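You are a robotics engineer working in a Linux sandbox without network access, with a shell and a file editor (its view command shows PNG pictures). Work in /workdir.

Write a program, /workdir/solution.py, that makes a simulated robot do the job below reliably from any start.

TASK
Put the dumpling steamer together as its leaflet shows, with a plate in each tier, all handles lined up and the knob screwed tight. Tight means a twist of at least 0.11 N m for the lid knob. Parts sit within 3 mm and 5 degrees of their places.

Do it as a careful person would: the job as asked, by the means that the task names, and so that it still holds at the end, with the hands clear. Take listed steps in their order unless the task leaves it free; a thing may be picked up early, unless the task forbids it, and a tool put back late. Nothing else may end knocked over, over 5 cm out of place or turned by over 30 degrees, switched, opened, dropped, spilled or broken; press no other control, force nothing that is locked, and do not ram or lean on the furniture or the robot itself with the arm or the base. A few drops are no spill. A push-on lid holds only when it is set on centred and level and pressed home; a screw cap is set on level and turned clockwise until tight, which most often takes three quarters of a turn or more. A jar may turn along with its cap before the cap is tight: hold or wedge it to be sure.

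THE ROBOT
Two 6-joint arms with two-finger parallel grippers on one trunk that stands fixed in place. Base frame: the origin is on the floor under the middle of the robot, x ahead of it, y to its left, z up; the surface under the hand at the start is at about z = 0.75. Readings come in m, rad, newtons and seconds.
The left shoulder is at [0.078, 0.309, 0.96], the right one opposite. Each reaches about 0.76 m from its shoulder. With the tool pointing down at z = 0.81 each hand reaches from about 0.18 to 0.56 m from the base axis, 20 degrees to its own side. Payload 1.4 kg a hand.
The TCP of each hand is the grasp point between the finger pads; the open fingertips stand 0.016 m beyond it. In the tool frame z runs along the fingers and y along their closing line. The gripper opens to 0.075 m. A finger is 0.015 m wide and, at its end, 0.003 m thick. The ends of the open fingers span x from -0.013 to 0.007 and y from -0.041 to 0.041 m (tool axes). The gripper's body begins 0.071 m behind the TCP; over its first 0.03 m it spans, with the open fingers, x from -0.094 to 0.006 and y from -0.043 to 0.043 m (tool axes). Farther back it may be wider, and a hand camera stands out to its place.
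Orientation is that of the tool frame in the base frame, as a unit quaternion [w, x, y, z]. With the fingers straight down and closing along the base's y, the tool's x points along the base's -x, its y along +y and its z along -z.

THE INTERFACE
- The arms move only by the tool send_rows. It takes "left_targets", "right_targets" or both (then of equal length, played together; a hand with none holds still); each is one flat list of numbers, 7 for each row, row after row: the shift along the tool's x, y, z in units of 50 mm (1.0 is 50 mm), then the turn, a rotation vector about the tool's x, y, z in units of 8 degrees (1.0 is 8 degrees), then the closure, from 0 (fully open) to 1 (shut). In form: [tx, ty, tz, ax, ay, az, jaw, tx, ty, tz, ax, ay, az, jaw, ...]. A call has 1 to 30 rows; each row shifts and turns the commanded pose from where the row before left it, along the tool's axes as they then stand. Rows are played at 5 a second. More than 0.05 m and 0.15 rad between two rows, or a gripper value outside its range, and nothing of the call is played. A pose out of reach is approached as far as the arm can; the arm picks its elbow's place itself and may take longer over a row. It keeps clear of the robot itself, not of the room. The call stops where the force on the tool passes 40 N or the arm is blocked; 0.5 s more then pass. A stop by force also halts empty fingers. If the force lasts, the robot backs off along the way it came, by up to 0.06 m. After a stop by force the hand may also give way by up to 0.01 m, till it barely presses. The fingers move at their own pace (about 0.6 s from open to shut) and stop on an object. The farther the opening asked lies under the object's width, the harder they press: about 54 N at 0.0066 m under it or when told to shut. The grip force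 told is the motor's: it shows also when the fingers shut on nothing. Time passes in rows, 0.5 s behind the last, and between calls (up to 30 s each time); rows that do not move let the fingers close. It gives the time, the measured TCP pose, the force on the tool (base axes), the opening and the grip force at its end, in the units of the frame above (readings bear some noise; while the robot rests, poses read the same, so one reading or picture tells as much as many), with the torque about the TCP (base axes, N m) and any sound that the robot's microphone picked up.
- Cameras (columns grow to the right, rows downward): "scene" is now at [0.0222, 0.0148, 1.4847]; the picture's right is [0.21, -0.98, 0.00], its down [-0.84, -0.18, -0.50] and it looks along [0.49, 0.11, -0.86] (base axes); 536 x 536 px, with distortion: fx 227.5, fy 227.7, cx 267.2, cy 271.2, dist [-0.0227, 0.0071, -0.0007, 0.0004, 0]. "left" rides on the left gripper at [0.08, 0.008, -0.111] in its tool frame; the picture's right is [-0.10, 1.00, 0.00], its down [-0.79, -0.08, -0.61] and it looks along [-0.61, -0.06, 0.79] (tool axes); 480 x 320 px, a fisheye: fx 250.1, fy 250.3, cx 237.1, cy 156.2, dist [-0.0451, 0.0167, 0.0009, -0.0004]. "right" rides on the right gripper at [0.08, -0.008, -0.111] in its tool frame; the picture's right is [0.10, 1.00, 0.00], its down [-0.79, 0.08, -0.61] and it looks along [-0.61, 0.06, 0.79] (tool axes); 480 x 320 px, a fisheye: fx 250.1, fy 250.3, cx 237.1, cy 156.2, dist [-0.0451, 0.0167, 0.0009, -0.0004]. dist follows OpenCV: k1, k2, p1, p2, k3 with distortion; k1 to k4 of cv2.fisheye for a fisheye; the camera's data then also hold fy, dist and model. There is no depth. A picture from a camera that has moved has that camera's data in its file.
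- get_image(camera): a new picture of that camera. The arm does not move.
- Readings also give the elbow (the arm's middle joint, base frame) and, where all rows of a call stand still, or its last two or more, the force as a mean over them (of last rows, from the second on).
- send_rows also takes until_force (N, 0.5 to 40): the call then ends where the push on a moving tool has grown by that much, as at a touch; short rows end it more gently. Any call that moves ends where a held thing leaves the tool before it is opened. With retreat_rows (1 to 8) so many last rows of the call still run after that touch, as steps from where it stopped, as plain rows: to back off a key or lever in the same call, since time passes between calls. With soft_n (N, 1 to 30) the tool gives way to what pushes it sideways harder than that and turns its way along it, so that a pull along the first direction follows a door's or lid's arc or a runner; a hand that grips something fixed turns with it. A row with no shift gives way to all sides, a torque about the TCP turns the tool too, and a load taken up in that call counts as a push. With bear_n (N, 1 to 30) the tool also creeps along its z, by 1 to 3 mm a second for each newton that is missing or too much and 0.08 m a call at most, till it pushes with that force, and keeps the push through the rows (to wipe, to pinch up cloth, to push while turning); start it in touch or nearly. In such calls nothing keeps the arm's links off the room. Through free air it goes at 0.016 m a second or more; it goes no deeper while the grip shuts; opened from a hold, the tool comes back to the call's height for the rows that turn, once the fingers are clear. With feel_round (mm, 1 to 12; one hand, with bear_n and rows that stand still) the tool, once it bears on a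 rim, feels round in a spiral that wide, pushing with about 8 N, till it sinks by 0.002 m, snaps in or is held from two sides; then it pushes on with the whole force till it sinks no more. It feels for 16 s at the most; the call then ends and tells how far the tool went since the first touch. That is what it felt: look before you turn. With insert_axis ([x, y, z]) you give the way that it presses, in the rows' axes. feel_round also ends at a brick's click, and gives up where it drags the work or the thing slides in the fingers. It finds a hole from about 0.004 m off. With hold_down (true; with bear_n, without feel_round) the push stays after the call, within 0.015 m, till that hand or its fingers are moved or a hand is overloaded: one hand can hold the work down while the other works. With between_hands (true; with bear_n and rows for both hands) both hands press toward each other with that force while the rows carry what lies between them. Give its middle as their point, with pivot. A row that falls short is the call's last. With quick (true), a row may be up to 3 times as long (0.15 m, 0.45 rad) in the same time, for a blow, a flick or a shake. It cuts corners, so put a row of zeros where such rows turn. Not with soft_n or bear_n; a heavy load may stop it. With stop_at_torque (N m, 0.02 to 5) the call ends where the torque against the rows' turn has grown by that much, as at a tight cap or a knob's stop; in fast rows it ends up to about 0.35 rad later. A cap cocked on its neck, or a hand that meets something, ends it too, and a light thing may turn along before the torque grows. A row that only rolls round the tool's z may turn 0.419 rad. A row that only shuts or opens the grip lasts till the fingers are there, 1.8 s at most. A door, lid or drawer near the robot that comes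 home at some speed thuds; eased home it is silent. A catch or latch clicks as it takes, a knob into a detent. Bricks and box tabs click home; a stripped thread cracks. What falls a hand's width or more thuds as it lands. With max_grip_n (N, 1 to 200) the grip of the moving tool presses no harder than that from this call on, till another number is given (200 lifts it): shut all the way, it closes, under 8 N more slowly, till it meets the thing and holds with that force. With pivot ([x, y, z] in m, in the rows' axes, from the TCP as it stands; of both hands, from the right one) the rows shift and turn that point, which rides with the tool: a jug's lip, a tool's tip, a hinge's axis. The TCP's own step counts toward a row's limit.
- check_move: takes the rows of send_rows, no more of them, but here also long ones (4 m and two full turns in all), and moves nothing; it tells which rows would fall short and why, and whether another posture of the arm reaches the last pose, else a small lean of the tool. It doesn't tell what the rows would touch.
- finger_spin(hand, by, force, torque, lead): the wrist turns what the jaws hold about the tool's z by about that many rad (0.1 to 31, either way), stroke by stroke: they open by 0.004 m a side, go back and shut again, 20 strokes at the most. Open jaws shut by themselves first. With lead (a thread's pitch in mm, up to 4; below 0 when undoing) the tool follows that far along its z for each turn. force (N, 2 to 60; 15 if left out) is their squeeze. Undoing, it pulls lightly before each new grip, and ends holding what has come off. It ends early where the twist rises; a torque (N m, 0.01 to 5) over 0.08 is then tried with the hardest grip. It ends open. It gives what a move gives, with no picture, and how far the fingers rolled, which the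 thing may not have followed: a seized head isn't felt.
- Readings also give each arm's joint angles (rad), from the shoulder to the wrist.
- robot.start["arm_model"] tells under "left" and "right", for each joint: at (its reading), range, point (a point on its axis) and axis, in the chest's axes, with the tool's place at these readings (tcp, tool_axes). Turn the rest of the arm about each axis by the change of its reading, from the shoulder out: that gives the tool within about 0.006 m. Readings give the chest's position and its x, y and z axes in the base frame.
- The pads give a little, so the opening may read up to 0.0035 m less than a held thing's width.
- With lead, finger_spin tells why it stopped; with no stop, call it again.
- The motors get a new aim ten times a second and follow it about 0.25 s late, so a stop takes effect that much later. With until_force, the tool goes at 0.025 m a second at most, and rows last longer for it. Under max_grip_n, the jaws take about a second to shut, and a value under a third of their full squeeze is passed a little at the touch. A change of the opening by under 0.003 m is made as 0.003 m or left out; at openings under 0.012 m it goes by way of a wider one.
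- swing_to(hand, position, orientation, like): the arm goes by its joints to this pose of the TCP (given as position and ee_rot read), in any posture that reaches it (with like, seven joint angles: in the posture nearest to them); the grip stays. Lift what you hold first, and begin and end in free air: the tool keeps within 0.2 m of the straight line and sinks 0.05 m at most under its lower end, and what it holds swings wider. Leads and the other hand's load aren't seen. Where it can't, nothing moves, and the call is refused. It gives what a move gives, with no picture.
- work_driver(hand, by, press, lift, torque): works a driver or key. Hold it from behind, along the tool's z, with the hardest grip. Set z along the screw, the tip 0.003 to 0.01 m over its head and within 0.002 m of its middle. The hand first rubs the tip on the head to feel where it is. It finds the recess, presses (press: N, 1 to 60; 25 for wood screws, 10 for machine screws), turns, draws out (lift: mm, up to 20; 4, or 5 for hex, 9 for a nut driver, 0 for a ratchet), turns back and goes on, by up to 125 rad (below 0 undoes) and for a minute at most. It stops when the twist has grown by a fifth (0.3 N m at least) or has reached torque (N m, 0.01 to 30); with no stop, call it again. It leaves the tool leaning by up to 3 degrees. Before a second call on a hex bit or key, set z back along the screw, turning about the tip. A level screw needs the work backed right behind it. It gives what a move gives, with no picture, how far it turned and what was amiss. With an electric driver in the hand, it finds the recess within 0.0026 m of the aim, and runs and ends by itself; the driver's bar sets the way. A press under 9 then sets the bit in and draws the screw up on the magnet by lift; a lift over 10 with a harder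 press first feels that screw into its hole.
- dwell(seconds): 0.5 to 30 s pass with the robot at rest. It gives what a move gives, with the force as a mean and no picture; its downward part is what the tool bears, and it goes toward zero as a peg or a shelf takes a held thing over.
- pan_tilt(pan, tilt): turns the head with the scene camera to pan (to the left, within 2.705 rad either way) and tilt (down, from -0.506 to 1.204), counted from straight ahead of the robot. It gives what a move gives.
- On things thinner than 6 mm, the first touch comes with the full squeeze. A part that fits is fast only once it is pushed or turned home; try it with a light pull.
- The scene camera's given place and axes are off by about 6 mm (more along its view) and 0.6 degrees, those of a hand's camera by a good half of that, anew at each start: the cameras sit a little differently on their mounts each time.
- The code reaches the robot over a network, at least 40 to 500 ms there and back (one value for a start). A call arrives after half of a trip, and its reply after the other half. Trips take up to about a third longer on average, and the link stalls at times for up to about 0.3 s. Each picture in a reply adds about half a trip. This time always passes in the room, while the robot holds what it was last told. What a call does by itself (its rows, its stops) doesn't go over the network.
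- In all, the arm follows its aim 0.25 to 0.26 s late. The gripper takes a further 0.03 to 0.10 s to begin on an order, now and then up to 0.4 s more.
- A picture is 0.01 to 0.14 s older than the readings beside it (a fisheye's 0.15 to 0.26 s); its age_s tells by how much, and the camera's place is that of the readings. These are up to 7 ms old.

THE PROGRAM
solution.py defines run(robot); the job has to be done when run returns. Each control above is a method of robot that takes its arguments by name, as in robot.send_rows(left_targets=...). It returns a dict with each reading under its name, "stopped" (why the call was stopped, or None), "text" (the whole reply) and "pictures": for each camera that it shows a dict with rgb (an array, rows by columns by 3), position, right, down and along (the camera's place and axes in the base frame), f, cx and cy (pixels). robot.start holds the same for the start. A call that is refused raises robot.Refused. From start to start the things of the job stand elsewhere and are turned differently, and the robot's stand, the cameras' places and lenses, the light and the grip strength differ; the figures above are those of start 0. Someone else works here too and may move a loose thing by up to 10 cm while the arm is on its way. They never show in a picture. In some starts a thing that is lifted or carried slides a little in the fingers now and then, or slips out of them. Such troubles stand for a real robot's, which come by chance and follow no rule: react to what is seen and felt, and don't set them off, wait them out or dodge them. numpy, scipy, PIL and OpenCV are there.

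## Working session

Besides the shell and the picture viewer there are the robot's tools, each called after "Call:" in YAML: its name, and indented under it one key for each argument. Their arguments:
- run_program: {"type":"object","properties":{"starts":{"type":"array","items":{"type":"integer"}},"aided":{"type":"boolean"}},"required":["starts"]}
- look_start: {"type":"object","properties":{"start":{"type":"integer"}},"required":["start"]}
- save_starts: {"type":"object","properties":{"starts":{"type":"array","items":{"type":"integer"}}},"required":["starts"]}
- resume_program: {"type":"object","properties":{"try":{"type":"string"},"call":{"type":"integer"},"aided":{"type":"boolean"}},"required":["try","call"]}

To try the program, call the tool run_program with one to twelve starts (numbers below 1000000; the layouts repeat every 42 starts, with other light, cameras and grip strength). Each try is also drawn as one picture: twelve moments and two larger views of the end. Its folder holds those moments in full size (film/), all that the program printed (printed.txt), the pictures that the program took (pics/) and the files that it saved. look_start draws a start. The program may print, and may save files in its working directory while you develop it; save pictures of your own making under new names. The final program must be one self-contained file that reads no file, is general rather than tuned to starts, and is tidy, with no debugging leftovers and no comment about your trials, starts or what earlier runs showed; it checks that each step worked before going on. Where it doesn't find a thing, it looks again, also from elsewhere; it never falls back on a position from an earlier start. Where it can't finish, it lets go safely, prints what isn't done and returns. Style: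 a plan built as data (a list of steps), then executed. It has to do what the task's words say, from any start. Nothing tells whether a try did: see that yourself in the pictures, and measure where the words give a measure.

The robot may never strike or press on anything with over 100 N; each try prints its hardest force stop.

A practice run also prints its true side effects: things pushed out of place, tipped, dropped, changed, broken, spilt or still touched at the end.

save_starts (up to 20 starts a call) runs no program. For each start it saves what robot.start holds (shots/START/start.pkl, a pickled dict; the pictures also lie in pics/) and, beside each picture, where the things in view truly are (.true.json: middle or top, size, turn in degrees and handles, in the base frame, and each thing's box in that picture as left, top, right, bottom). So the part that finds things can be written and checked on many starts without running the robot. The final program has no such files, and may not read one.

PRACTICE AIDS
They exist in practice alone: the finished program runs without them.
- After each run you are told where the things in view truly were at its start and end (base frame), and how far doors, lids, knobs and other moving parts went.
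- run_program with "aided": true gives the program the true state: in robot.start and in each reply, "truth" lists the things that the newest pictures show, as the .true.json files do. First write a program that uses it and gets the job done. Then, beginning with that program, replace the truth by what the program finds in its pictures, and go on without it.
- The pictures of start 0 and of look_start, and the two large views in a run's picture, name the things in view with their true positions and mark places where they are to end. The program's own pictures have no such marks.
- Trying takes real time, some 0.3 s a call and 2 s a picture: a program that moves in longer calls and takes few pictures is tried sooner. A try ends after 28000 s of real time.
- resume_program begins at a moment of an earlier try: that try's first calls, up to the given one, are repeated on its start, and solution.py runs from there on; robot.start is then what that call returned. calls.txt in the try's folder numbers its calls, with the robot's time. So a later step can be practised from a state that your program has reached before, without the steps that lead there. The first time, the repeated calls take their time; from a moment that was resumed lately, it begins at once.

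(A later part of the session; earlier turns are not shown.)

Call:
run_program:
  starts: [41,146,160,164,157,127,130,135]
  aided: true

```text
start 41: the program ran to its end; ended at 151 s after 63 calls; force stops 0; side effects: none; picture: runs/055_start41/film.png
truly, at the start (base frame, m): steamer pot middle [0.475, 0.168, 0.785], turned -90.0 degrees; steamer tier middle [0.365, 0.39, 0.784], turned -62.0 degrees; perforated plate middle [0.371, -0.037, 0.77], turned -86.0 degrees; steamer tier middle [0.535, 0.39, 0.784], turned -62.0 degrees; perforated plate middle [0.608, -0.108, 0.769], turned 177.0 degrees; steamer tier middle [0.365, 0.58, 0.784], turned -62.0 degrees; perforated plate middle [0.323, -0.237, 0.77], turned 137.0 degrees; steamer lid middle [0.535, 0.58, 0.78], turned -62.0 degrees; lid knob middle [0.581, 0.046, 0.764], turned 175.0 degrees; plate board middle [0.438, -0.13, 0.754], turned -88.0 degrees; tier board middle [0.45, 0.485, 0.754], turned -90.0 degrees
truly, at the end (base frame, m): steamer pot middle [0.475, 0.168, 0.785], turned -90.0 degrees; steamer tier middle [0.365, 0.39, 0.784], turned -62.0 degrees; perforated plate middle [0.371, -0.037, 0.77], turned -86.0 degrees; steamer tier middle [0.535, 0.39, 0.784], turned -62.0 degrees; perforated plate middle [0.608, -0.108, 0.769], turned 177.0 degrees; steamer tier middle [0.365, 0.58, 0.784], turned -62.0 degrees; perforated plate middle [0.323, -0.237, 0.77], turned 137.0 degrees; steamer lid middle [0.535, 0.58, 0.78], turned -62.0 degrees; lid knob middle [0.297, 0.073, 0.762], turned 131.0 degrees; plate board middle [0.438, -0.13, 0.754], turned -88.0 degrees; tier board middle [0.45, 0.485, 0.754], turned -90.0 degrees
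None
time 150.0 calls 63 pics 19 cpu 30

start 146: the program ran to its end; ended at 135 s after 45 calls; force stops 0; side effects: none; picture: runs/055_start146/film.png
truly, at the start (base frame, m): steamer pot middle [0.362, 0.111, 0.785], turned -96.0 degrees; steamer tier middle [0.265, 0.34, 0.784], turned -62.0 degrees; perforated plate middle [0.28, -0.111, 0.77], turned -1.0 degrees; steamer tier middle [0.514, 0.308, 0.783], turned -173.0 degrees; perforated plate middle [0.438, -0.333, 0.77], turned -157.0 degrees; steamer tier middle [0.254, 0.6, 0.784], turned -65.0 degrees; perforated plate middle [0.247, -0.312, 0.77], turned -22.0 degrees; steamer lid middle [0.505, 0.546, 0.78], turned -69.0 degrees; lid knob middle [0.209, 0.071, 0.762], turned 169.0 degrees; tier board middle [0.35, 0.435, 0.754], turned -90.0 degrees; plate board middle [0.374, -0.18, 0.754], turned -92.0 degrees
truly, at the end (base frame, m): steamer pot middle [0.362, 0.111, 0.785], turned -96.0 degrees; steamer tier middle [0.265, 0.34, 0.784], turned -62.0 degrees; perforated plate middle [0.28, -0.111, 0.77], turned -1.0 degrees; steamer tier middle [0.514, 0.308, 0.783], turned -173.0 degrees; perforated plate middle [0.438, -0.333, 0.77], turned -157.0 degrees; steamer tier middle [0.254, 0.6, 0.784], turned -65.0 degrees; perforated plate middle [0.247, -0.312, 0.77], turned -22.0 degrees; steamer lid middle [0.505, 0.546, 0.78], turned -69.0 degrees; lid knob middle [0.209, 0.071, 0.762], turned 169.0 degrees; plate board middle [0.374, -0.18, 0.754], turned -92.0 degrees; tier board middle [0.35, 0.435, 0.754], turned -90.0 degrees
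None
knob within reach: the right camera does not find the knob where it is expected
knob within reach: the right camera does not find the knob where it is expected
knob within reach: the right camera does not find the knob where it is expected
time 134.6 calls 45 pics 15 cpu 40

start 160: the program ran to its end; ended at 108 s after 64 calls; force stops 0; side effects: none; picture: runs/055_start160/film.png
truly, at the start (base frame, m): steamer pot middle [0.421, 0.163, 0.785], turned -89.0 degrees; steamer tier middle [0.315, 0.39, 0.784], turned -62.0 degrees; perforated plate middle [0.272, -0.031, 0.77], turned 80.0 degrees; steamer tier middle [0.485, 0.39, 0.784], turned -62.0 degrees; perforated plate middle [0.543, -0.117, 0.77], turned 62.0 degrees; steamer tier middle [0.315, 0.58, 0.784], turned -62.0 degrees; perforated plate middle [0.264, -0.24, 0.77], turned -35.0 degrees; steamer lid middle [0.547, 0.605, 0.78], turned 2.0 degrees; lid knob middle [0.424, -0.329, 0.762], turned -10.0 degrees; tier board middle [0.4, 0.485, 0.754], turned -90.0 degrees; plate board middle [0.392, -0.122, 0.754], turned -91.0 degrees
truly, at the end (base frame, m): steamer pot middle [0.422, 0.163, 0.785], turned -89.0 degrees; steamer tier middle [0.315, 0.39, 0.784], turned -62.0 degrees; perforated plate middle [0.272, -0.031, 0.77], turned 80.0 degrees; steamer tier middle [0.485, 0.39, 0.784], turned -62.0 degrees; perforated plate middle [0.543, -0.117, 0.77], turned 62.0 degrees; steamer tier middle [0.423, 0.163, 0.836], turned -89.0 degrees; perforated plate middle [0.264, -0.24, 0.77], turned -35.0 degrees; steamer lid middle [0.547, 0.605, 0.78], turned 2.0 degrees; lid knob middle [0.424, -0.329, 0.762], turned -10.0 degrees; plate board middle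 [0.392, -0.122, 0.754], turned -91.0 degrees; tier board middle [0.4, 0.485, 0.754], turned -90.0 degrees
('tier', 'tier', 0.1)
first tier on the pot: practice drop
time 107.8 calls 64 pics 21 cpu 23

start 164: the program ran to its end; ended at 137 s after 86 calls; force stops 0; side effects: none; picture: runs/055_start164/film.png
truly, at the start (base frame, m): steamer pot middle [0.475, 0.165, 0.785], turned -88.0 degrees; steamer tier middle [0.365, 0.39, 0.784], turned -62.0 degrees; perforated plate middle [0.345, -0.057, 0.77], turned 143.0 degrees; steamer tier middle [0.535, 0.39, 0.784], turned -62.0 degrees; perforated plate middle [0.565, -0.056, 0.77], turned -119.0 degrees; steamer tier middle [0.365, 0.58, 0.784], turned -62.0 degrees; perforated plate middle [0.357, -0.269, 0.77], turned -100.0 degrees; steamer lid middle [0.535, 0.58, 0.78], turned -62.0 degrees; lid knob middle [0.57, -0.188, 0.77], turned -88.0 degrees; tier board middle [0.45, 0.485, 0.754], turned -90.0 degrees; plate board middle [0.431, -0.117, 0.754], turned -92.0 degrees
truly, at the end (base frame, m): steamer pot middle [0.475, 0.165, 0.785], turned -88.0 degrees; steamer tier middle [0.365, 0.39, 0.784], turned -62.0 degrees; perforated plate middle [0.345, -0.057, 0.77], turned 143.0 degrees; steamer tier middle [0.535, 0.39, 0.784], turned -62.0 degrees; perforated plate middle [0.565, -0.056, 0.77], turned -119.0 degrees; steamer tier middle [0.365, 0.58, 0.784], turned -62.0 degrees; perforated plate middle [0.357, -0.269, 0.77], turned -100.0 degrees; steamer lid middle [0.476, 0.164, 0.832], turned -88.0 degrees; lid knob middle [0.57, -0.188, 0.77], turned -88.0 degrees; plate board middle [0.431, -0.117, 0.754], turned -92.0 degrees; tier board middle [0.45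, 0.485, 0.754], turned -90.0 degrees
('lid', 'tier', 0.095)
lid: practice drop
lid: the lid is not seen on the stack
time 136.1 calls 86 pics 27 cpu 27

start 157: the program ran to its end; ended at 238 s after 157 calls; force stops 0; side effects: none; picture: runs/055_start157/film.png
truly, at the start (base frame, m): steamer pot middle [0.475, 0.168, 0.785], turned -90.0 degrees; steamer tier middle [0.365, 0.39, 0.784], turned -62.0 degrees; perforated plate middle [0.358, -0.043, 0.77], turned -86.0 degrees; steamer tier middle [0.535, 0.39, 0.784], turned -62.0 degrees; perforated plate middle [0.593, -0.038, 0.77], turned 161.0 degrees; steamer tier middle [0.365, 0.58, 0.784], turned -62.0 degrees; perforated plate middle [0.406, -0.214, 0.77], turned 167.0 degrees; steamer lid middle [0.592, 0.644, 0.778], turned 4.0 degrees; lid knob middle [0.542, -0.186, 0.77], turned -171.0 degrees; plate board middle [0.445, -0.12, 0.754], turned -86.0 degrees; tier board middle [0.45, 0.485, 0.754], turned -90.0 degrees
truly, at the end (base frame, m): steamer pot middle [0.477, 0.167, 0.785], turned -90.0 degrees; steamer tier middle [0.365, 0.39, 0.784], turned -62.0 degrees; perforated plate middle [0.358, -0.043, 0.77], turned -86.0 degrees; steamer tier middle [0.535, 0.39, 0.784], turned -62.0 degrees; perforated plate middle [0.479, 0.166, 0.836], turned 158.0 degrees; steamer tier middle [0.478, 0.167, 0.836], turned -90.0 degrees; perforated plate middle [0.406, -0.214, 0.77], turned 167.0 degrees; steamer lid middle [0.592, 0.644, 0.778], turned 4.0 degrees; lid knob middle [0.542, -0.186, 0.77], turned -171.0 degrees; plate board middle [0.445, -0.12, 0.754], turned -86.0 degrees; tier board middle [0.45, 0.485, 0.754], turned -90.0 degrees; steamer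 leaflet middle [0.858, 0.165, 0.883], turned -81.0 degrees
('plate', 'plate', 0.05)
first tier on the pot: the left hand stopped in row 5 (left hand): the held thing left the tool; the commanded pose is now the measured one
plate in the first tier: practice drop
time 238.3 calls 157 pics 36 cpu 26

start 127: the program ran to its end; ended at 220 s after 148 calls; force stops 0; side effects: none; picture: runs/055_start127/film.png
truly, at the start (base frame, m): steamer pot middle [0.475, 0.068, 0.785], turned -90.0 degrees; steamer tier middle [0.365, 0.29, 0.784], turned -62.0 degrees; perforated plate middle [0.326, -0.149, 0.77], turned -15.0 degrees; steamer tier middle [0.535, 0.29, 0.784], turned -62.0 degrees; perforated plate middle [0.595, -0.145, 0.77], turned -106.0 degrees; steamer tier middle [0.365, 0.48, 0.784], turned -62.0 degrees; perforated plate middle [0.374, -0.366, 0.77], turned 133.0 degrees; steamer lid middle [0.535, 0.48, 0.78], turned -62.0 degrees; lid knob middle [0.57, -0.354, 0.77], turned -60.0 degrees; tier board middle [0.45, 0.385, 0.754], turned -90.0 degrees; plate board middle [0.429, -0.244, 0.754], turned -91.0 degrees
truly, at the end (base frame, m): steamer pot middle [0.477, 0.068, 0.785], turned -90.0 degrees; steamer tier middle [0.477, 0.069, 0.836], turned -91.0 degrees; perforated plate middle [0.326, -0.149, 0.77], turned -15.0 degrees; steamer tier middle [0.535, 0.29, 0.784], turned -62.0 degrees; perforated plate middle [0.595, -0.145, 0.77], turned -106.0 degrees; steamer tier middle [0.365, 0.48, 0.784], turned -62.0 degrees; perforated plate middle [0.477, 0.068, 0.836], turned 136.0 degrees; steamer lid middle [0.535, 0.48, 0.78], turned -62.0 degrees; lid knob middle [0.57, -0.354, 0.77], turned -60.0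 degrees; plate board middle [0.429, -0.244, 0.754], turned -91.0 degrees; tier board middle [0.45, 0.385, 0.754], turned -90.0 degrees; steamer leaflet middle [0.838, 0.081, 0.883], turned -91.0 degrees
('plate', 'stack', 0.045)
plate in the first tier: practice drop
time 220.2 calls 148 pics 34 cpu 22

start 130: the program ran to its end; ended at 159 s after 72 calls; force stops 0; side effects: none; picture: runs/055_start130/film.png
truly, at the start (base frame, m): steamer pot middle [0.425, 0.118, 0.785], turned -90.0 degrees; steamer tier middle [0.315, 0.34, 0.784], turned -62.0 degrees; perforated plate middle [0.269, -0.006, 0.77], turned -90.0 degrees; steamer tier middle [0.485, 0.34, 0.784], turned -62.0 degrees; perforated plate middle [0.519, -0.107, 0.77], turned -69.0 degrees; steamer tier middle [0.315, 0.53, 0.784], turned -62.0 degrees; perforated plate middle [0.28, -0.32, 0.77], turned -169.0 degrees; steamer lid middle [0.485, 0.53, 0.78], turned -62.0 degrees; lid knob middle [0.528, -0.28, 0.77], turned 35.0 degrees; tier board middle [0.4, 0.435, 0.754], turned -90.0 degrees; plate board middle [0.4, -0.175, 0.754], turned -90.0 degrees
truly, at the end (base frame, m): steamer pot middle [0.425, 0.118, 0.785], turned -90.0 degrees; steamer tier middle [0.425, 0.119, 0.836], turned -89.0 degrees; perforated plate middle [0.269, -0.006, 0.77], turned -90.0 degrees; steamer tier middle [0.462, 0.377, 0.784], turned -62.0 degrees; perforated plate middle [0.519, -0.107, 0.77], turned -69.0 degrees; steamer tier middle [0.315, 0.53, 0.784], turned -62.0 degrees; perforated plate middle [0.28, -0.32, 0.77], turned -169.0 degrees; steamer lid middle [0.485, 0.53, 0.78], turned -62.0 degrees; lid knob middle [0.528, -0.28, 0.77], turned 35.0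 degrees; plate board middle [0.4, -0.175, 0.754], turned -90.0 degrees; tier board middle [0.4, 0.435, 0.754], turned -90.0 degrees
('tier', 'stack', 0.1)
first tier on the pot: the left camera does not find the tier where it is expected
first tier on the pot: practice drop
time 157.4 calls 72 pics 24 cpu 29

start 135: the program ran to its end; ended at 174 s after 104 calls; force stops 0; side effects: none; picture: runs/055_start135/film.png
truly, at the start (base frame, m): steamer pot middle [0.475, 0.168, 0.785], turned -90.0 degrees; steamer tier middle [0.388, 0.403, 0.784], turned -64.0 degrees; perforated plate middle [0.396, -0.011, 0.77], turned -177.0 degrees; steamer tier middle [0.558, 0.398, 0.784], turned -64.0 degrees; perforated plate middle [0.57, -0.062, 0.77], turned 180.0 degrees; steamer tier middle [0.393, 0.593, 0.784], turned -64.0 degrees; perforated plate middle [0.345, -0.271, 0.77], turned 125.0 degrees; steamer lid middle [0.563, 0.588, 0.78], turned -64.0 degrees; lid knob middle [0.586, -0.251, 0.77], turned 138.0 degrees; plate board middle [0.46, -0.128, 0.754], turned -94.0 degrees; tier board middle [0.476, 0.495, 0.754], turned -92.0 degrees
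truly, at the end (base frame, m): steamer pot middle [0.394, 0.156, 0.785], turned -91.0 degrees; steamer tier middle [0.388, 0.402, 0.784], turned -64.0 degrees; perforated plate middle [0.396, -0.011, 0.77], turned -177.0 degrees; steamer tier middle [0.558, 0.398, 0.784], turned -64.0 degrees; perforated plate middle [0.57, -0.062, 0.77], turned 180.0 degrees; steamer tier middle [0.393, 0.593, 0.784], turned -64.0 degrees; perforated plate middle [0.345, -0.271, 0.77], turned 125.0 degrees; steamer lid middle [0.396, 0.157, 0.832], turned -89.0 degrees; lid knob middle [0.586, -0.251, 0.77], turned 138.0 degrees; plate board middle [0.46, -0.128, 0.754], turned -94.0 degrees
('lid', 'stack', 0.1)
set up the cameras and find the pot: the pot is not found from near
lid: practice drop
lid: the left camera does not find the lid where it is expected
time 173.1 calls 104 pics 37 cpu 45
```

```bash
cd /workdir && cat build.sh && ./build.sh && wc -l solution.py src/*.py && awk 'length>140' solution.py | wc -l && python -m pyflakes solution.py; tail -5 solution.py
```

```text
#!/bin/bash
# usage: build.sh [dev [extra files]]
cd /workdir; cat src/[a-z]_*.py > solution.py
if [ "$1" = dev ]; then shift; cat dev/z_debug.py "$@" >> solution.py; fi
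python -c "import ast;ast.parse(open('/workdir/solution.py').read())" && python -m pyflakes solution.py 2>/dev/null | head; wc -l solution.py
2161 solution.py
  2161 solution.py
   118 src/a_geo.py
   130 src/b_shapes.py
   333 src/c_vision.py
   191 src/d_scene.py
   183 src/e_arm.py
   175 src/f_hand.py
   151 src/g_plan.py
   244 src/h_job.py
   128 src/i_carry.py
   105 src/j_stack.py
    95 src/k_handles.py
   205 src/l_knob.py
   103 src/m_run.py
  4322 total
0
    for done, step in enumerate(PLAN):
        if not attempt(job, *step):
            print('Not done:', '; '.join(name for name, *_ in PLAN[done:]))
            attempt(job, 'hands clear', Job.withdraw)
            return
python3.13: No module named pyflakes
```

```bash
cd /workdir && cat src/m_run.py src/l_knob.py
```

```text
    # ------------------------------------------------------------ the steps before and after

    def prepare(self):
        """Sets up the cameras: those on the hands by the fingers, that in the head by what the hands see from near."""
        self.robot.pan_tilt(**HEAD)
        for hand in self.hands.values():
            hand.set_jaws(OPEN)
            self.park(hand)
            hand.calibrate()
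        self.loose = []
        pots = self.find('pot')
        parts = [part for part in self.loose if part.kind != 'knob']
        seen = {}
        for part in (min(parts, key=lambda part: part.p[1]), max(parts, key=lambda part: part.p[1]), pots[0]):
            hand, flat = self.go_to_look(part.middle, .22, [part]), part in pots
            if not hand:
                continue
            view, near = hand.view(), Part(part.kind, level([*part.p[:2], TABLE], yaw_of(part.T)) if flat else part.T)
            sigma, leans = (spread_of(20, 0, 0, 8), ()) if flat else (spread_of(20, 3, 3, 8), LEANS)
            if locate(view, [near], sigma, (), 11 * DEG, leans) > SURE[part.kind]:
                hand.trust(view)
                seen[part] = near.T
        if pots[0] not in seen:
            raise Trouble('the pot is not found from near')
        given = self.scene.T @ inverse(self.head_bias)
        self.scene.sigma = spread_of(8, 8, 1.5, 1.5)
        sigmas = {part: spread_of(3, 0, 0, 3) if part in pots else spread_of(3, 3, 3, 3) for part in seen}
        groups = [([part], sigmas.get(part, spread_of(40, 3, 2.5, 8))) for part in parts]
        expected = [seen.get(part, level([*part.p[:2], TABLE + BOARD / 2], yaw_of(part.T))) for part in parts]
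        refine([self.scene], groups, (2, 2, 1.5, 1.5, 1, 1, 1), (), [given] + expected)
        self.head_bias = inverse(given) @ self.scene.T
        self.stack, self.loose = pots, [part for part in parts if part not in pots]

    def put_away(self, hand):
        """Sets a hand's load down on the nearest free spot that it can reach."""
        part = hand.load
        hand.move([shifted(hand.T, UP * .03)], step=.008)
        turn = rotvec(part.T[:3, :3]) * (tilt_of(part.T) > 20 * DEG)
        costs, goals = zip(*[(cost, resting(part.kind, spot[:3, 3], yaw, turn))
                             for cost, spot in self.free_places(part, self.stack) for yaw in np.arange(0, 360, 30) * DEG])
        frames = place_frames(part.kind, np.array(goals), hand.grip, False)
        costs = costs + strain(hand.side, frames).max(-1)
        for k in np.argsort(costs)[:np.isfinite(costs).sum()]:
            if has_room(hand.side, part.kind, goals[k], frames[k], self.others(part), 10 * MM):
                return self.set_down(hand, goals[k])
        raise Trouble(f'there is no room to set the {part.kind} down')

    def recover(self):
        """Frees the hands after something went wrong; a part that is still held is set down."""
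        for hand in self.hands.values():
            if hand.bumped:
                hand.retrace()
            if hand.load:
                self.put_away(hand)
            elif span(hand.T, PARK[hand.side]) > .08:
                hand.set_jaws(hand.opening or min(hand.width + .02, OPEN))
                hand.move([hand.T @ frame(UP * -.04)], step=.01)

    def withdraw(self):
        self.recover()
        for hand in self.hands.values():
            self.park(hand)


PLAN = [('set up the cameras and find the pot', Job.prepare),
        ('knob within reach', Job.lay_out_knob),
        ('first tier on the pot', Job.add, 'tier'),
        ('line up its handles', Job.line_up),
        ('plate in the first tier', Job.add, 'plate'),
        ('second tier', Job.add, 'tier'),
        ('line up its handles', Job.line_up),
        ('plate in the second tier', Job.add, 'plate'),
        ('third tier', Job.add, 'tier'),
        ('line up its handles', Job.line_up),
        ('plate in the third tier', Job.add, 'plate'),
        ('lid', Job.add, 'lid'),
        ('line up its handles', Job.line_up, 4 * DEG),
        ('knob on the stud', Job.mount_knob),
        ('screw the knob tight', Job.screw_knob),
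        ('straighten the stack', Job.line_up, 3.5 * DEG, 2.5 * MM),
        ('hands clear', Job.withdraw)]


def attempt(job, name, step, *arguments):
    """Carries out one step of the plan, trying again after trouble. Returns whether it is done."""
    for job.failures in range(8):
        try:
            if job.failures:
                job.recover()
            step(job, *arguments)
            return True
        except Exception as trouble:    # whatever it is, the hands must be freed
            print(f'{name}: {trouble}')
    return False


def run(robot):
    job = Job(robot)
    for done, step in enumerate(PLAN):
        if not attempt(job, *step):
            print('Not done:', '; '.join(name for name, *_ in PLAN[done:]))
            attempt(job, 'hands clear', Job.withdraw)
            return
    # ------------------------------------------------------------ the knob

    def study_knob(self, knob):
        """Looks aslant at the loose knob, in doubt from several sides, to tell how it rests. Returns whether it is there."""
        def suits(gaze):
            return before_table(knob, gaze) and -.87 < gaze[2] < -.45 and all(gaze @ other < .85 for other in gazes)

        gazes, scores, frames = [], [], []
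        while len(gazes) < 3 and (hand := self.go_to_look(knob.middle, .19, [knob], suits)):
            gazes.append(unit(knob.middle - (hand.T @ hand.mount)[:3, 3]))
            for kept, found in zip((scores, frames), zip(*knob_poses(hand.view(), knob, self.others(knob)))):
                kept.append(found)
            totals = np.maximum(scores, 0).sum(0)
            best = totals.argmax()
            rival = max(total for total, T in zip(totals, frames[0]) if T[:3, 2] @ frames[0][best][:3, 2] < .75)
            if totals[best] > rival + .22 or (len(gazes) > 1 and totals[best] < FOUND['knob']):
                break
        if not gazes or np.max(scores, 0)[best] < FOUND['knob'] + .05:
            self.forget(knob)
            return False
        knob.T = frames[np.argmax(scores, 0)[best]][best]
        return True

    def tippings(self, knob, stack, lean, after, places):
        """(cost, way) for changing the knob's lean and setting it down; the cost includes the moves that must follow."""
        frames, costs = tipping_grips(lean, lean - after)
        rolls = np.array(range(0, 360, 20) if lean == ON_HEAD else (0, -7, 7, -14, 14)) * DEG
        ways = []
        for cost, spot in places:
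            goals = np.array([resting('knob', spot[:3, 3], yaw, [0, after, 0]) for yaw in np.arange(0, 360, 30) * DEG])
            for roll in rolls:
                turn, slant = level((0, 0, 0), roll), abs(roll) * (lean < ON_HEAD)    # a slant brings one finger nearer to the table
                choice = turn @ frames @ frame(UP * -.016 * slant), costs + 6 * slant
                for way in transfer(knob, goals @ inverse(turn), False, self.others(knob), self.failed, choice):
                    ways.append((way.cost + cost + 1.5, way, spot))
        totals = []
        for cost, way, spot in sorted(ways, key=lambda way: way[0])[:30]:
            lies = after >= ON_SIDE
            T = resting('knob', spot[:3, 3], np.arctan2(way.goal[1, 2], way.goal[0, 2]), [0, lies * ON_SIDE, 0])
            then = ([cost for cost, _ in knob.if_at(T, self.tippings, stack, ON_SIDE, 0, [(0, spot)])] if lies
                    else [way.cost for way in knob.if_at(T, self.to_stack, stack)])
            totals.append((cost + min(then, default=8), way))
        return totals

    def rightings(self, knob, stack):
        """(cost, way) for the next move of a knob that is not upright: from its head onto its side, from there up or aside."""
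        lean = min((ON_SIDE, ON_RIM, ON_HEAD), key=lambda lean: abs(lean - tilt_of(knob.T)))
        afters = [max(lean - 83 * DEG, 0)] + [lean] * (lean < ON_HEAD)
        places = self.free_places(knob, stack)[:10]
        return [way for after in afters for way in self.tippings(knob, stack, lean, after, places)]

    def lay_out_knob(self):
        """Finds the knob. It is moved aside now if the finished stack would be in the way of the hands."""
        finished = self.stack_before('knob')
        for _ in range(4 if self.failures < 3 else 0):
            knob, = self.find('knob')
            upright = tilt_of(knob.T) < ON_SIDE / 2
            nearer = [Part(part.kind, shifted(part.T, .02 * unit((knob.p - part.p) * [1, 1, 0]))) for part in finished]
            if apart(knob.T, finished[0].T) > .22 or (upright and any(way.cost < 2.5 for way in self.to_stack(knob, nearer))):
                return
            ways = self.relays(knob, finished) if upright else self.rightings(knob, finished)
            if not ways:
                return
            way = min(ways, key=lambda way: way[0])[1]
            self.set_down(self.pick(way), way.goal)

    def mount_knob(self):
        """Sets the knob on the lid's stud, so that it sinks to the start of the thread."""
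        hand, goal = self.fetch(self.find('knob'))
        knob, lid, seat = hand.load, self.stack[-1], SEAT['knob']

        def at(up, aside=(0, 0, 0)):
            return level(lid.p + UP * (RISE['lid', 'knob'] + up) + aside, yaw_of(goal)) @ hand.grip

        self.travel(hand, at(seat + .03))
        view = self.look(hand, self.stack, reach=9 * DEG)
        along = unit((lid.p - view.T[:3, 3]) * [1, 1, 0])
        for away, across in np.array([(0, 0), (1.5, 0), (-1.5, 0), (0, 1.5), (0, -1.5), (3, 0), (-3, 0)]) * MM:
            aside = away * along + across * np.cross(UP, along)
            for _ in range(5):
                hand.reach(at(seat + 5 * MM, aside), .8 * MM, 2)
                self.look(hand, [lid])
                if apart(hand.T, at(0, aside)) < .8 * MM:
                    break
            hand.move([at(-4 * MM, aside)], step=1.5 * MM, until_force=25)
            self.look(hand, [lid])
            if knob.p[2] - lid.p[2] < RISE['lid', 'knob'] + 3 * MM:
                break
            hand.move([at(seat + 4 * MM, aside)], **SLOW, onward=True)
        else:
            raise Trouble('the knob does not go onto the stud')
        hand.set_jaws(hand.width + 5 * MM)
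        self.release(hand)
        if self.read_knob(hand, knob) > RISE['lid', 'knob'] + seat / 2:
            raise Trouble('the knob has not sunk onto the stud')
        self.loose.remove(knob)
        self.stack.append(knob)

    def plan_stroke(self):
        """Grips on the knob, one after another, along the longest clockwise turn that the left arm has room for."""
        knob, balls, options = self.stack[-1], self.hands['right'].balls, []
        for tilt in np.array([10, 15, 20, 25, 30]) * DEG:
            grips = np.array([middle_grip('knob', yaw, tilt) for yaw in np.arange(90 * DEG, -151 * DEG, -STRIDE)])
            frames = shifted(grips, knob.p)
            cost = strain('left', frames) + np.where(clearance('left', frames, OPEN, [], balls=balls) < .025, np.inf, 0)
            for count in range(5, 14):
                for k in range(len(grips) - count + 1):
                    reach = np.ptp(joints('left', frames[k:k + count])[:, :5], axis=0).sum()
                    options.append((cost[k:k + count].max() + reach / 2 - count / 3, grips[k:k + count]))
        cost, grips = min(options, key=lambda option: option[0])
        if not np.isfinite(cost):
            raise Trouble('the left arm has no room to turn the knob')
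        return grips

    def read_knob(self, hand, knob, reach=5 * DEG):
        """Looks at lid and knob. Returns how high the knob stands on the lid, or infinity if it is not made out."""
        lid = self.handled[-1]
        knob.T = believed = level([*lid.p[:2], knob.p[2]])
        view = self.look(hand, [lid, knob], reach=reach)
        refine([view], [([lid], FIXED), ([knob], spread_of(0, 3, 0, 0))], (2, 1.5, 1, 1))
        if quality(support(view, [knob])[0]) < FOUND['knob']:
            knob.T = believed
            return np.inf
        hand.trust(view)
        return knob.p[2] - lid.p[2]

    def stroke(self, hand, grips, pace, twist, draw=0.):
        """Grips the knob, draws it sideways, bears on it and turns it along these grips.

        Returns the angle, and whether the twist has ended the stroke."""
        knob = self.stack[-1]
        hand.reach(shifted(grips[0], knob.p), 1 * MM, 2)
        hand.set_jaws(0, SQUEEZE['knob'])
        if abs(hand.width - WIDTH['knob']) > 3 * MM:
            raise Trouble('the left hand has missed the knob')
        gripped = hand.T
        hand.creep(gripped[:3, 3] + draw)
        frames = shifted(grips, knob.p + (hand.T - gripped)[:3, 3] * [1, 1, 0])
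        pressed = [pressing(hand.side, T, -PRESS * UP) for T in frames]
        hand.move(pressed[:1], step=6 * MM, onward=True)
        start = hand.read
        try:
            hand.move(pressed[1:], turn=pace, onward=True, stop_at_torque=twist + self.failures * TWIST / 5)
            hand.move(shifted(frames[-1:], UP * -2 * MM), step=10 * MM, onward=True)
        except Trouble as trouble:
            if 'torque' not in str(trouble):
                raise
        finally:
            angle = gap(start, hand.read)[1]
            self.screwed += angle
        return angle, bool(hand.readings['stopped'])

    def approach_knob(self, grips):
        """Brings the open left hand down round the knob on the lid, and turns it to the middle one of these grips."""
        hand, knob = self.hands['left'], self.stack[-1]
        hand.set_jaws(OPENING['knob'])
        self.travel(hand, back_off(shifted(grips[-1], knob.p), .045))
        self.read_knob(hand, knob, 9 * DEG)
        hand.reach(back_off(shifted(grips[-1], knob.p), .025), 2 * MM)
        for part_way in (grips[-1:], grips[len(grips) // 2:][::-1]):
            self.read_knob(hand, knob)
            hand.move(shifted(part_way, knob.p), step=4 * MM, until_force=20)
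        self.read_knob(hand, knob)
        return hand

    def screw_knob(self):
        """The left hand turns the knob till the twist stops it twice; it keeps the lid over the pot as it goes.

        The right one keeps the lid from turning along. Its fingers lie loosely round the handle, so that the two arms
        do not work against each other through the stack."""
        self.inspect()
        pot, knob = self.stack[0], self.stack[-1]
        self.hold(Part('tier', level([*pot.p[:2], self.handled[-2].p[2]], yaw_of(pot.T))), HANDLE + 2.5 * MM)
        grips = self.plan_stroke()
        hand = self.approach_knob(grips)
        ahead_of_twist = 1 * MM * heading(right_side(pot) - np.pi / 2)    # tightening pushes the lid the other way
        at, stopped, late_stops, middle = len(grips) // 2, False, 0, None
        for _ in range(int(2 * THREAD / (STRIDE * (len(grips) - 1))) + 4):
            hand.move(shifted(grips[at::-1], knob.p))
            height = self.read_knob(hand, knob)
            if middle is None:    # kept as a reading, since later looks take the lid for unmoved
                middle = hand.as_read(shifted(grips[0], [*pot.p[:2], knob.p[2]] + ahead_of_twist))
            was_stopped = stopped
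            if was_stopped:
                angle, stopped = self.stroke(hand, grips[:5], 1.6 * DEG, SNUG)
            elif self.screwed + STRIDE * len(grips) > .95 * THREAD:
                angle, stopped = self.stroke(hand, grips, 1.6 * DEG, TWIST)
            else:
                off_middle = np.clip((hand.true(middle) - grips[0])[:3, 3] - knob.p, -4 * MM, 4 * MM)
                angle, stopped = self.stroke(hand, grips, 5.1 * DEG, TWIST, off_middle * (self.screwed > np.pi / 2))
            late_stops += stopped and self.screwed > .99 * THREAD
            if stopped and (was_stopped or late_stops > 1):
                break
            hand.set_jaws(OPENING['knob'])
            at = min(int(angle / STRIDE), len(grips) - 1)
        else:
            raise Trouble('the knob does not get tight')
        if self.screwed < .9 * THREAD and height > RISE['lid', 'knob'] - 3.5 * MM:
            raise Trouble('the knob jams before it is down')
        off_middle = ((hand.true(middle) - hand.T) @ inverse(grips[0]))[:3, 3]
        hand.creep(hand.T[:3, 3] + np.clip(off_middle, -2 * MM, 2 * MM))
        hand.set_jaws(OPENING['knob'])
        hand.move([back_off(hand.T, .012), back_off(hand.T, .05)], step=.008)
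        self.unhold()
```

```bash
cd /workdir && cat runs/055_start146/printed.txt | head -30; cat runs/055_start146/trace.txt | cut -c1-200 | head -80; ls runs/055_start146/pics | head -50
```

```text
None
knob within reach: the right camera does not find the knob where it is expected
knob within reach: the right camera does not find the knob where it is expected
knob within reach: the right camera does not find the knob where it is expected
time 134.6 calls 45 pics 15 cpu 40
   0.0 c0 STEP set up the cameras and find the pot
   2.1 c2 left jaws 75 -> 75.0 0.1
   5.3 c3 left travel<park n1 to [ 172  552 1019] off [ 1.5  2.1 -0.6] 0.2 F [-3.6 -6.1 -5.1] Tz -0.12 
   5.3 c4 left mount True [-0.1  0.5 -3.8]
   6.4 c5 right jaws 75 -> 75.0 0.1
   8.1 c6 right travel<park n1 to [ 237 -331 1001] off [-2.5 -1.1  0.7] 0.2 F [1.6 0.4 0.6] Tz -0.05 
   8.1 c7 right mount True [-4.1  0.1  1.8]
   8.1 c8 SURVEY stack 0 
   8.1 c8     [513 560 754] lid err [ 7.6 13.7 -3.5] yaw 0.0 tilt 1.2/0
   8.1 c8     [ 440 -330  754] plate err [ 1.8  3.2 -3.3] yaw 0.0 tilt 0.7/0
   8.1 c8     [ 247 -309  754] plate err [ 0.4  3.1 -3.4] yaw 0.0 tilt 0.4/0
   8.1 c8     [ 282 -107  754] plate err [ 1.9  3.8 -3.2] yaw 0.0 tilt 0.8/0
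   8.1 c8     [362 116 753] pot err [0.1 4.8 3.4] yaw -0.2 tilt 0.4/0
   8.1 c8     [259 613 754] tier err [ 3.9 12.5 -3.9] yaw -0.5 tilt 2.1/0
   8.1 c8     [268 349 754] tier err [ 2.7  8.9 -3.9] yaw 0.3 tilt 0.9/0
   8.1 c8     [517 317 754] tier err [ 5.4  8.6 -3.1] yaw -0.2 tilt 5.3/6
   8.1 c8     [210  77 754] knob err [1.0 6.5 4.0] yaw 0.0 tilt 0.0/0
  14.2 c9 right travel<stand_by n1 to [ 404 -298  855] off [-0.3  1.6 -0.8] 0.6 F [-2.6 -0.4 -0.2] Tz 0.02 
  14.2 c10   pic4 prepare<attempt<attempt q 0.72 (108+27) moved 3.7 2.4 plate err [ 2.4  2.3 -2.4] yaw 0.0 tilt 2.1/0 [0.3s]
  14.2 c10     bias [-0.1  0.1 -2.3] [-0.5  0.6 -0.0]
  17.5 c11 right travel<park n1 to [ 242 -329 1001] off [2.0 1.5 0.5] 0.7 F [-0.1  1.2 -1.5] Tz -0.01 
  20.0 c12 left travel<stand_by n1 to [211 593 874] off [-2.6 -3.3 -1.1] 0.6 F [ 1.1 -0.4  1.0] Tz 0.01 
  20.0 c13   pic5 prepare<attempt<attempt q 0.59 (220+49) moved 21.8 3.9 tier err [-5.3 20.3 -0.4] yaw -2.1 tilt 3.0/0 [0.6s]
  20.0 c13     bias [ 1.2 -1.0 -9.7] [-1.8  0.4 -0.0]
  26.1 c14 left travel<stand_by n3 to [316 117 887] off [ 0.5  1.0 -1.4] 0.5 F [-3.9  2.4  0.5] Tz 0.08 
  26.1 c15   pic6 prepare<attempt<attempt q 0.76 (174+48) moved 23.5 2.7 pot err [ -5.1 -12.0  -0.0] yaw -2.0 tilt 0.0/0 [0.2s]
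  26.1 c15     bias [-0.7  1.3 -7.1] [2.7 2.1 0.3]
  26.1 c15 DONE set up the cameras and find the pot
  26.1 c15 STEP knob within reach
  32.9 c16 left travel<park n3 to [ 173  551 1019] off [ 2.6  0.7 -1.4] 0.7 F [-1.0 -0.5 -1.6] Tz -0.03 
  32.9 c17 SURVEY stack 1 pot err [-3.4 -1.5  0.0] yaw 0.2 tilt 0.0/0
  32.9 c17     [505 561 755] lid err [-0.2 14.4 -3.3] yaw 1.2 tilt 2.1/0
  32.9 c17     [ 438 -333  755] plate err [ 0.0 -0.2 -2.6] yaw 0.0 tilt 1.6/0
  32.9 c17     [ 246 -316  754] plate err [-0.8 -3.7 -3.6] yaw 0.0 tilt 0.8/0
  32.9 c17     [ 279 -114  754] plate err [-1.4 -2.8 -3.1] yaw 0.0 tilt 0.7/0
  32.9 c17     [250 616 753] tier err [-4.7 14.5 -4.7] yaw 0.4 tilt 4.0/0
  32.9 c17     [260 345 755] tier err [-4.8  4.4 -3.0] yaw 1.1 tilt 1.8/0
  32.9 c17     [512 315 753] tier err [ 0.3  6.8 -3.6] yaw 0.3 tilt 4.0/6
  32.9 c17     [205  70 754] knob err [-4.0 -1.0  4.0] yaw 0.0 tilt 0.0/0
  38.3 c18 left travel<stand_by n3 to [223 141 826] off [1.0 0.6 0.1] 0.6 F [-0.3 -0.4  0.9] Tz 0.00 
  38.3 c19   pic8 POSES 75 36 -11 18 28 34 25 29 26 19 -5 -5 -2 -3 18 8 13 17 13 17 9 -12 11 15 26 20 knob err [-7.2 -7.5  2.2] yaw 0.0 tilt 0.0/0
  38.3 c19 PLAN knob right final False cost 4.0 from [202.0  64.0 752.0] to [520.0  30.0 754.0] tilt 45 yaw 140 -> 80
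  52.0 c20 left travel<park n3 to [ 173  549 1021] off [ 3.4 -1.4  1.2] 0.4 F [-0.2 -1.7 -1.8] Tz 0.03 
  53.1 c21 right jaws 54 -> 54.0 0.1
  59.2 c22 right travel<pick n3 to [221  45 832] off [-1.1 -1.5 -2.3] 0.5 F [-1.9 -0.7  0.5] Tz -0.02 
  59.2 c23   pic9 look<pick<lay_out_knob q 0.09 (0+52) moved 10.7 1.6 knob err [-6.2 -6.6  3.7] yaw 0.0 tilt 0.3/0 [0.1s]
  59.2 c23 TROUBLE the right camera does not find the knob where it is expected look<pick<lay_out_knob
  60.4 c24 right jaws 54 -> 54.0 0.0
  62.2 c25 right recover<attempt n1 to [243  28 860] off [-0.2  1.1 -0.1] 0.3 F [ 1.5  1.9 -1.2] Tz -0.04 
  68.0 c26 right travel<park n1 to [ 240 -331 1000] off [-0.2 -1.2 -0.3] 0.5 F [-4.8  1.6 -4.4] Tz -0.03 
  68.0 c27 SURVEY stack 1 pot err [-3.4 -1.5  0.0] yaw 0.2 tilt 0.0/0
  68.0 c27     [505 561 755] lid err [-0.2 14.4 -3.3] yaw 1.2 tilt 2.1/0
  68.0 c27     [ 438 -333  755] plate err [ 0.0 -0.2 -2.6] yaw 0.0 tilt 1.6/0
  68.0 c27     [ 246 -316  754] plate err [-0.8 -3.7 -3.6] yaw 0.0 tilt 0.8/0
  68.0 c27     [ 279 -114  754] plate err [-1.4 -2.8 -3.1] yaw 0.0 tilt 0.7/0
  68.0 c27     [250 616 753] tier err [-4.7 14.5 -4.7] yaw 0.4 tilt 4.0/0
  68.0 c27     [260 345 755] tier err [-4.8  4.4 -3.0] yaw 1.1 tilt 1.8/0
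  68.0 c27     [512 315 753] tier err [ 0.3  6.8 -3.6] yaw 0.3 tilt 4.0/6
  68.0 c27     [205  70 754] knob err [-4.0 -1.0  4.0] yaw 0.0 tilt 0.0/0
  73.4 c28 left travel<stand_by n3 to [221 142 826] off [-0.6  1.8 -0.3] 0.2 F [0.1 0.1 3.6] Tz -0.02 
  73.4 c29   pic11 POSES 76 36 -9 17 29 35 26 33 26 19 -5 -2 8 -1 19 8 15 16 13 18 10 9 11 16 27 23 knob err [-7.6 -7.7  2.1] yaw 0.0 tilt 0.0/0
  73.4 c29 PLAN knob right final False cost 5.5 from [201.0  63.0 752.0] to [520.0  30.0 754.0] tilt 45 yaw 140 -> 80
  88.4 c30 left travel<park n3 to [ 169  549 1021] off [-0.6 -0.8  0.8] 0.5 F [0.1 0.1 0.0] Tz 0.03 
  89.2 c31 right jaws 54 -> 54.0 0.1
  95.3 c32 right travel<pick n3 to [225  45 833] off [ 3.0 -0.5 -1.3] 0.4 F [-1.6 -2.5  0.5] Tz -0.04 
  95.3 c33   pic12 look<pick<lay_out_knob q 0.17 (0+48) moved 13.1 1.1 knob err [-7.7 -5.9  2.1] yaw 0.0 tilt 0.1/0 [0.1s]
  95.3 c33 TROUBLE the right camera does not find the knob where it is expected look<pick<lay_out_knob
  96.5 c34 right jaws 54 -> 54.0 0.1
  98.4 c35 right recover<attempt n1 to [245  28 861] off [-1.2  0.4 -0.4] 0.2 F [-0.8 -0.6 -1.2] Tz -0.03 
 104.1 c36 right travel<park n1 to [ 242 -329 1000] off [1.7 1.1 0.0] 0.2 F [-4.9  2.2 -4.7] Tz 0.01 
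 104.1 c37 SURVEY stack 1 pot err [-3.4 -1.5  0.0] yaw 0.2 tilt 0.0/0
 104.1 c37     [505 561 755] lid err [-0.2 14.4 -3.3] yaw 1.2 tilt 2.1/0
 104.1 c37     [ 438 -333  755] plate err [ 0.0 -0.2 -2.6] yaw 0.0 tilt 1.6/0
 104.1 c37     [ 246 -316  754] plate err [-0.8 -3.7 -3.6] yaw 0.0 tilt 0.8/0
 104.1 c37     [ 279 -114  754] plate err [-1.4 -2.8 -3.1] yaw 0.0 tilt 0.7/0
 104.1 c37     [250 616 753] tier err [-4.7 14.5 -4.7] yaw 0.4 tilt 4.0/0
 104.1 c37     [260 345 755] tier err [-4.8  4.4 -3.0] yaw 1.1 tilt 1.8/0
 104.1 c37     [512 315 753] tier err [ 0.3  6.8 -3.6] yaw 0.3 tilt 4.0/6
 104.1 c37     [205  70 754] knob err [-4.0 -1.0  4.0] yaw 0.0 tilt 0.0/0
 109.6 c38 left travel<stand_by n3 to [217 137 824] off [-4.5 -3.3 -1.9] 0.9 F [ 2.0 -1.4 -0.3] Tz -0.04 
000_left.json
000_left.png
000_right.json
000_right.png
000_scene.json
000_scene.png
005_left.json
005_left.png
008_right.json
008_right.png
009_scene.json
009_scene.png
012_right.json
012_right.png
016_left.json
016_left.png
019_left.json
019_left.png
022_scene.json
022_scene.png
025_left.json
025_left.png
031_right.json
031_right.png
036_scene.json
036_scene.png
039_left.json
039_left.png
045_right.json
045_right.png
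050_scene.json
050_scene.png
052_left.json
052_left.png
059_right.json
059_right.png
```

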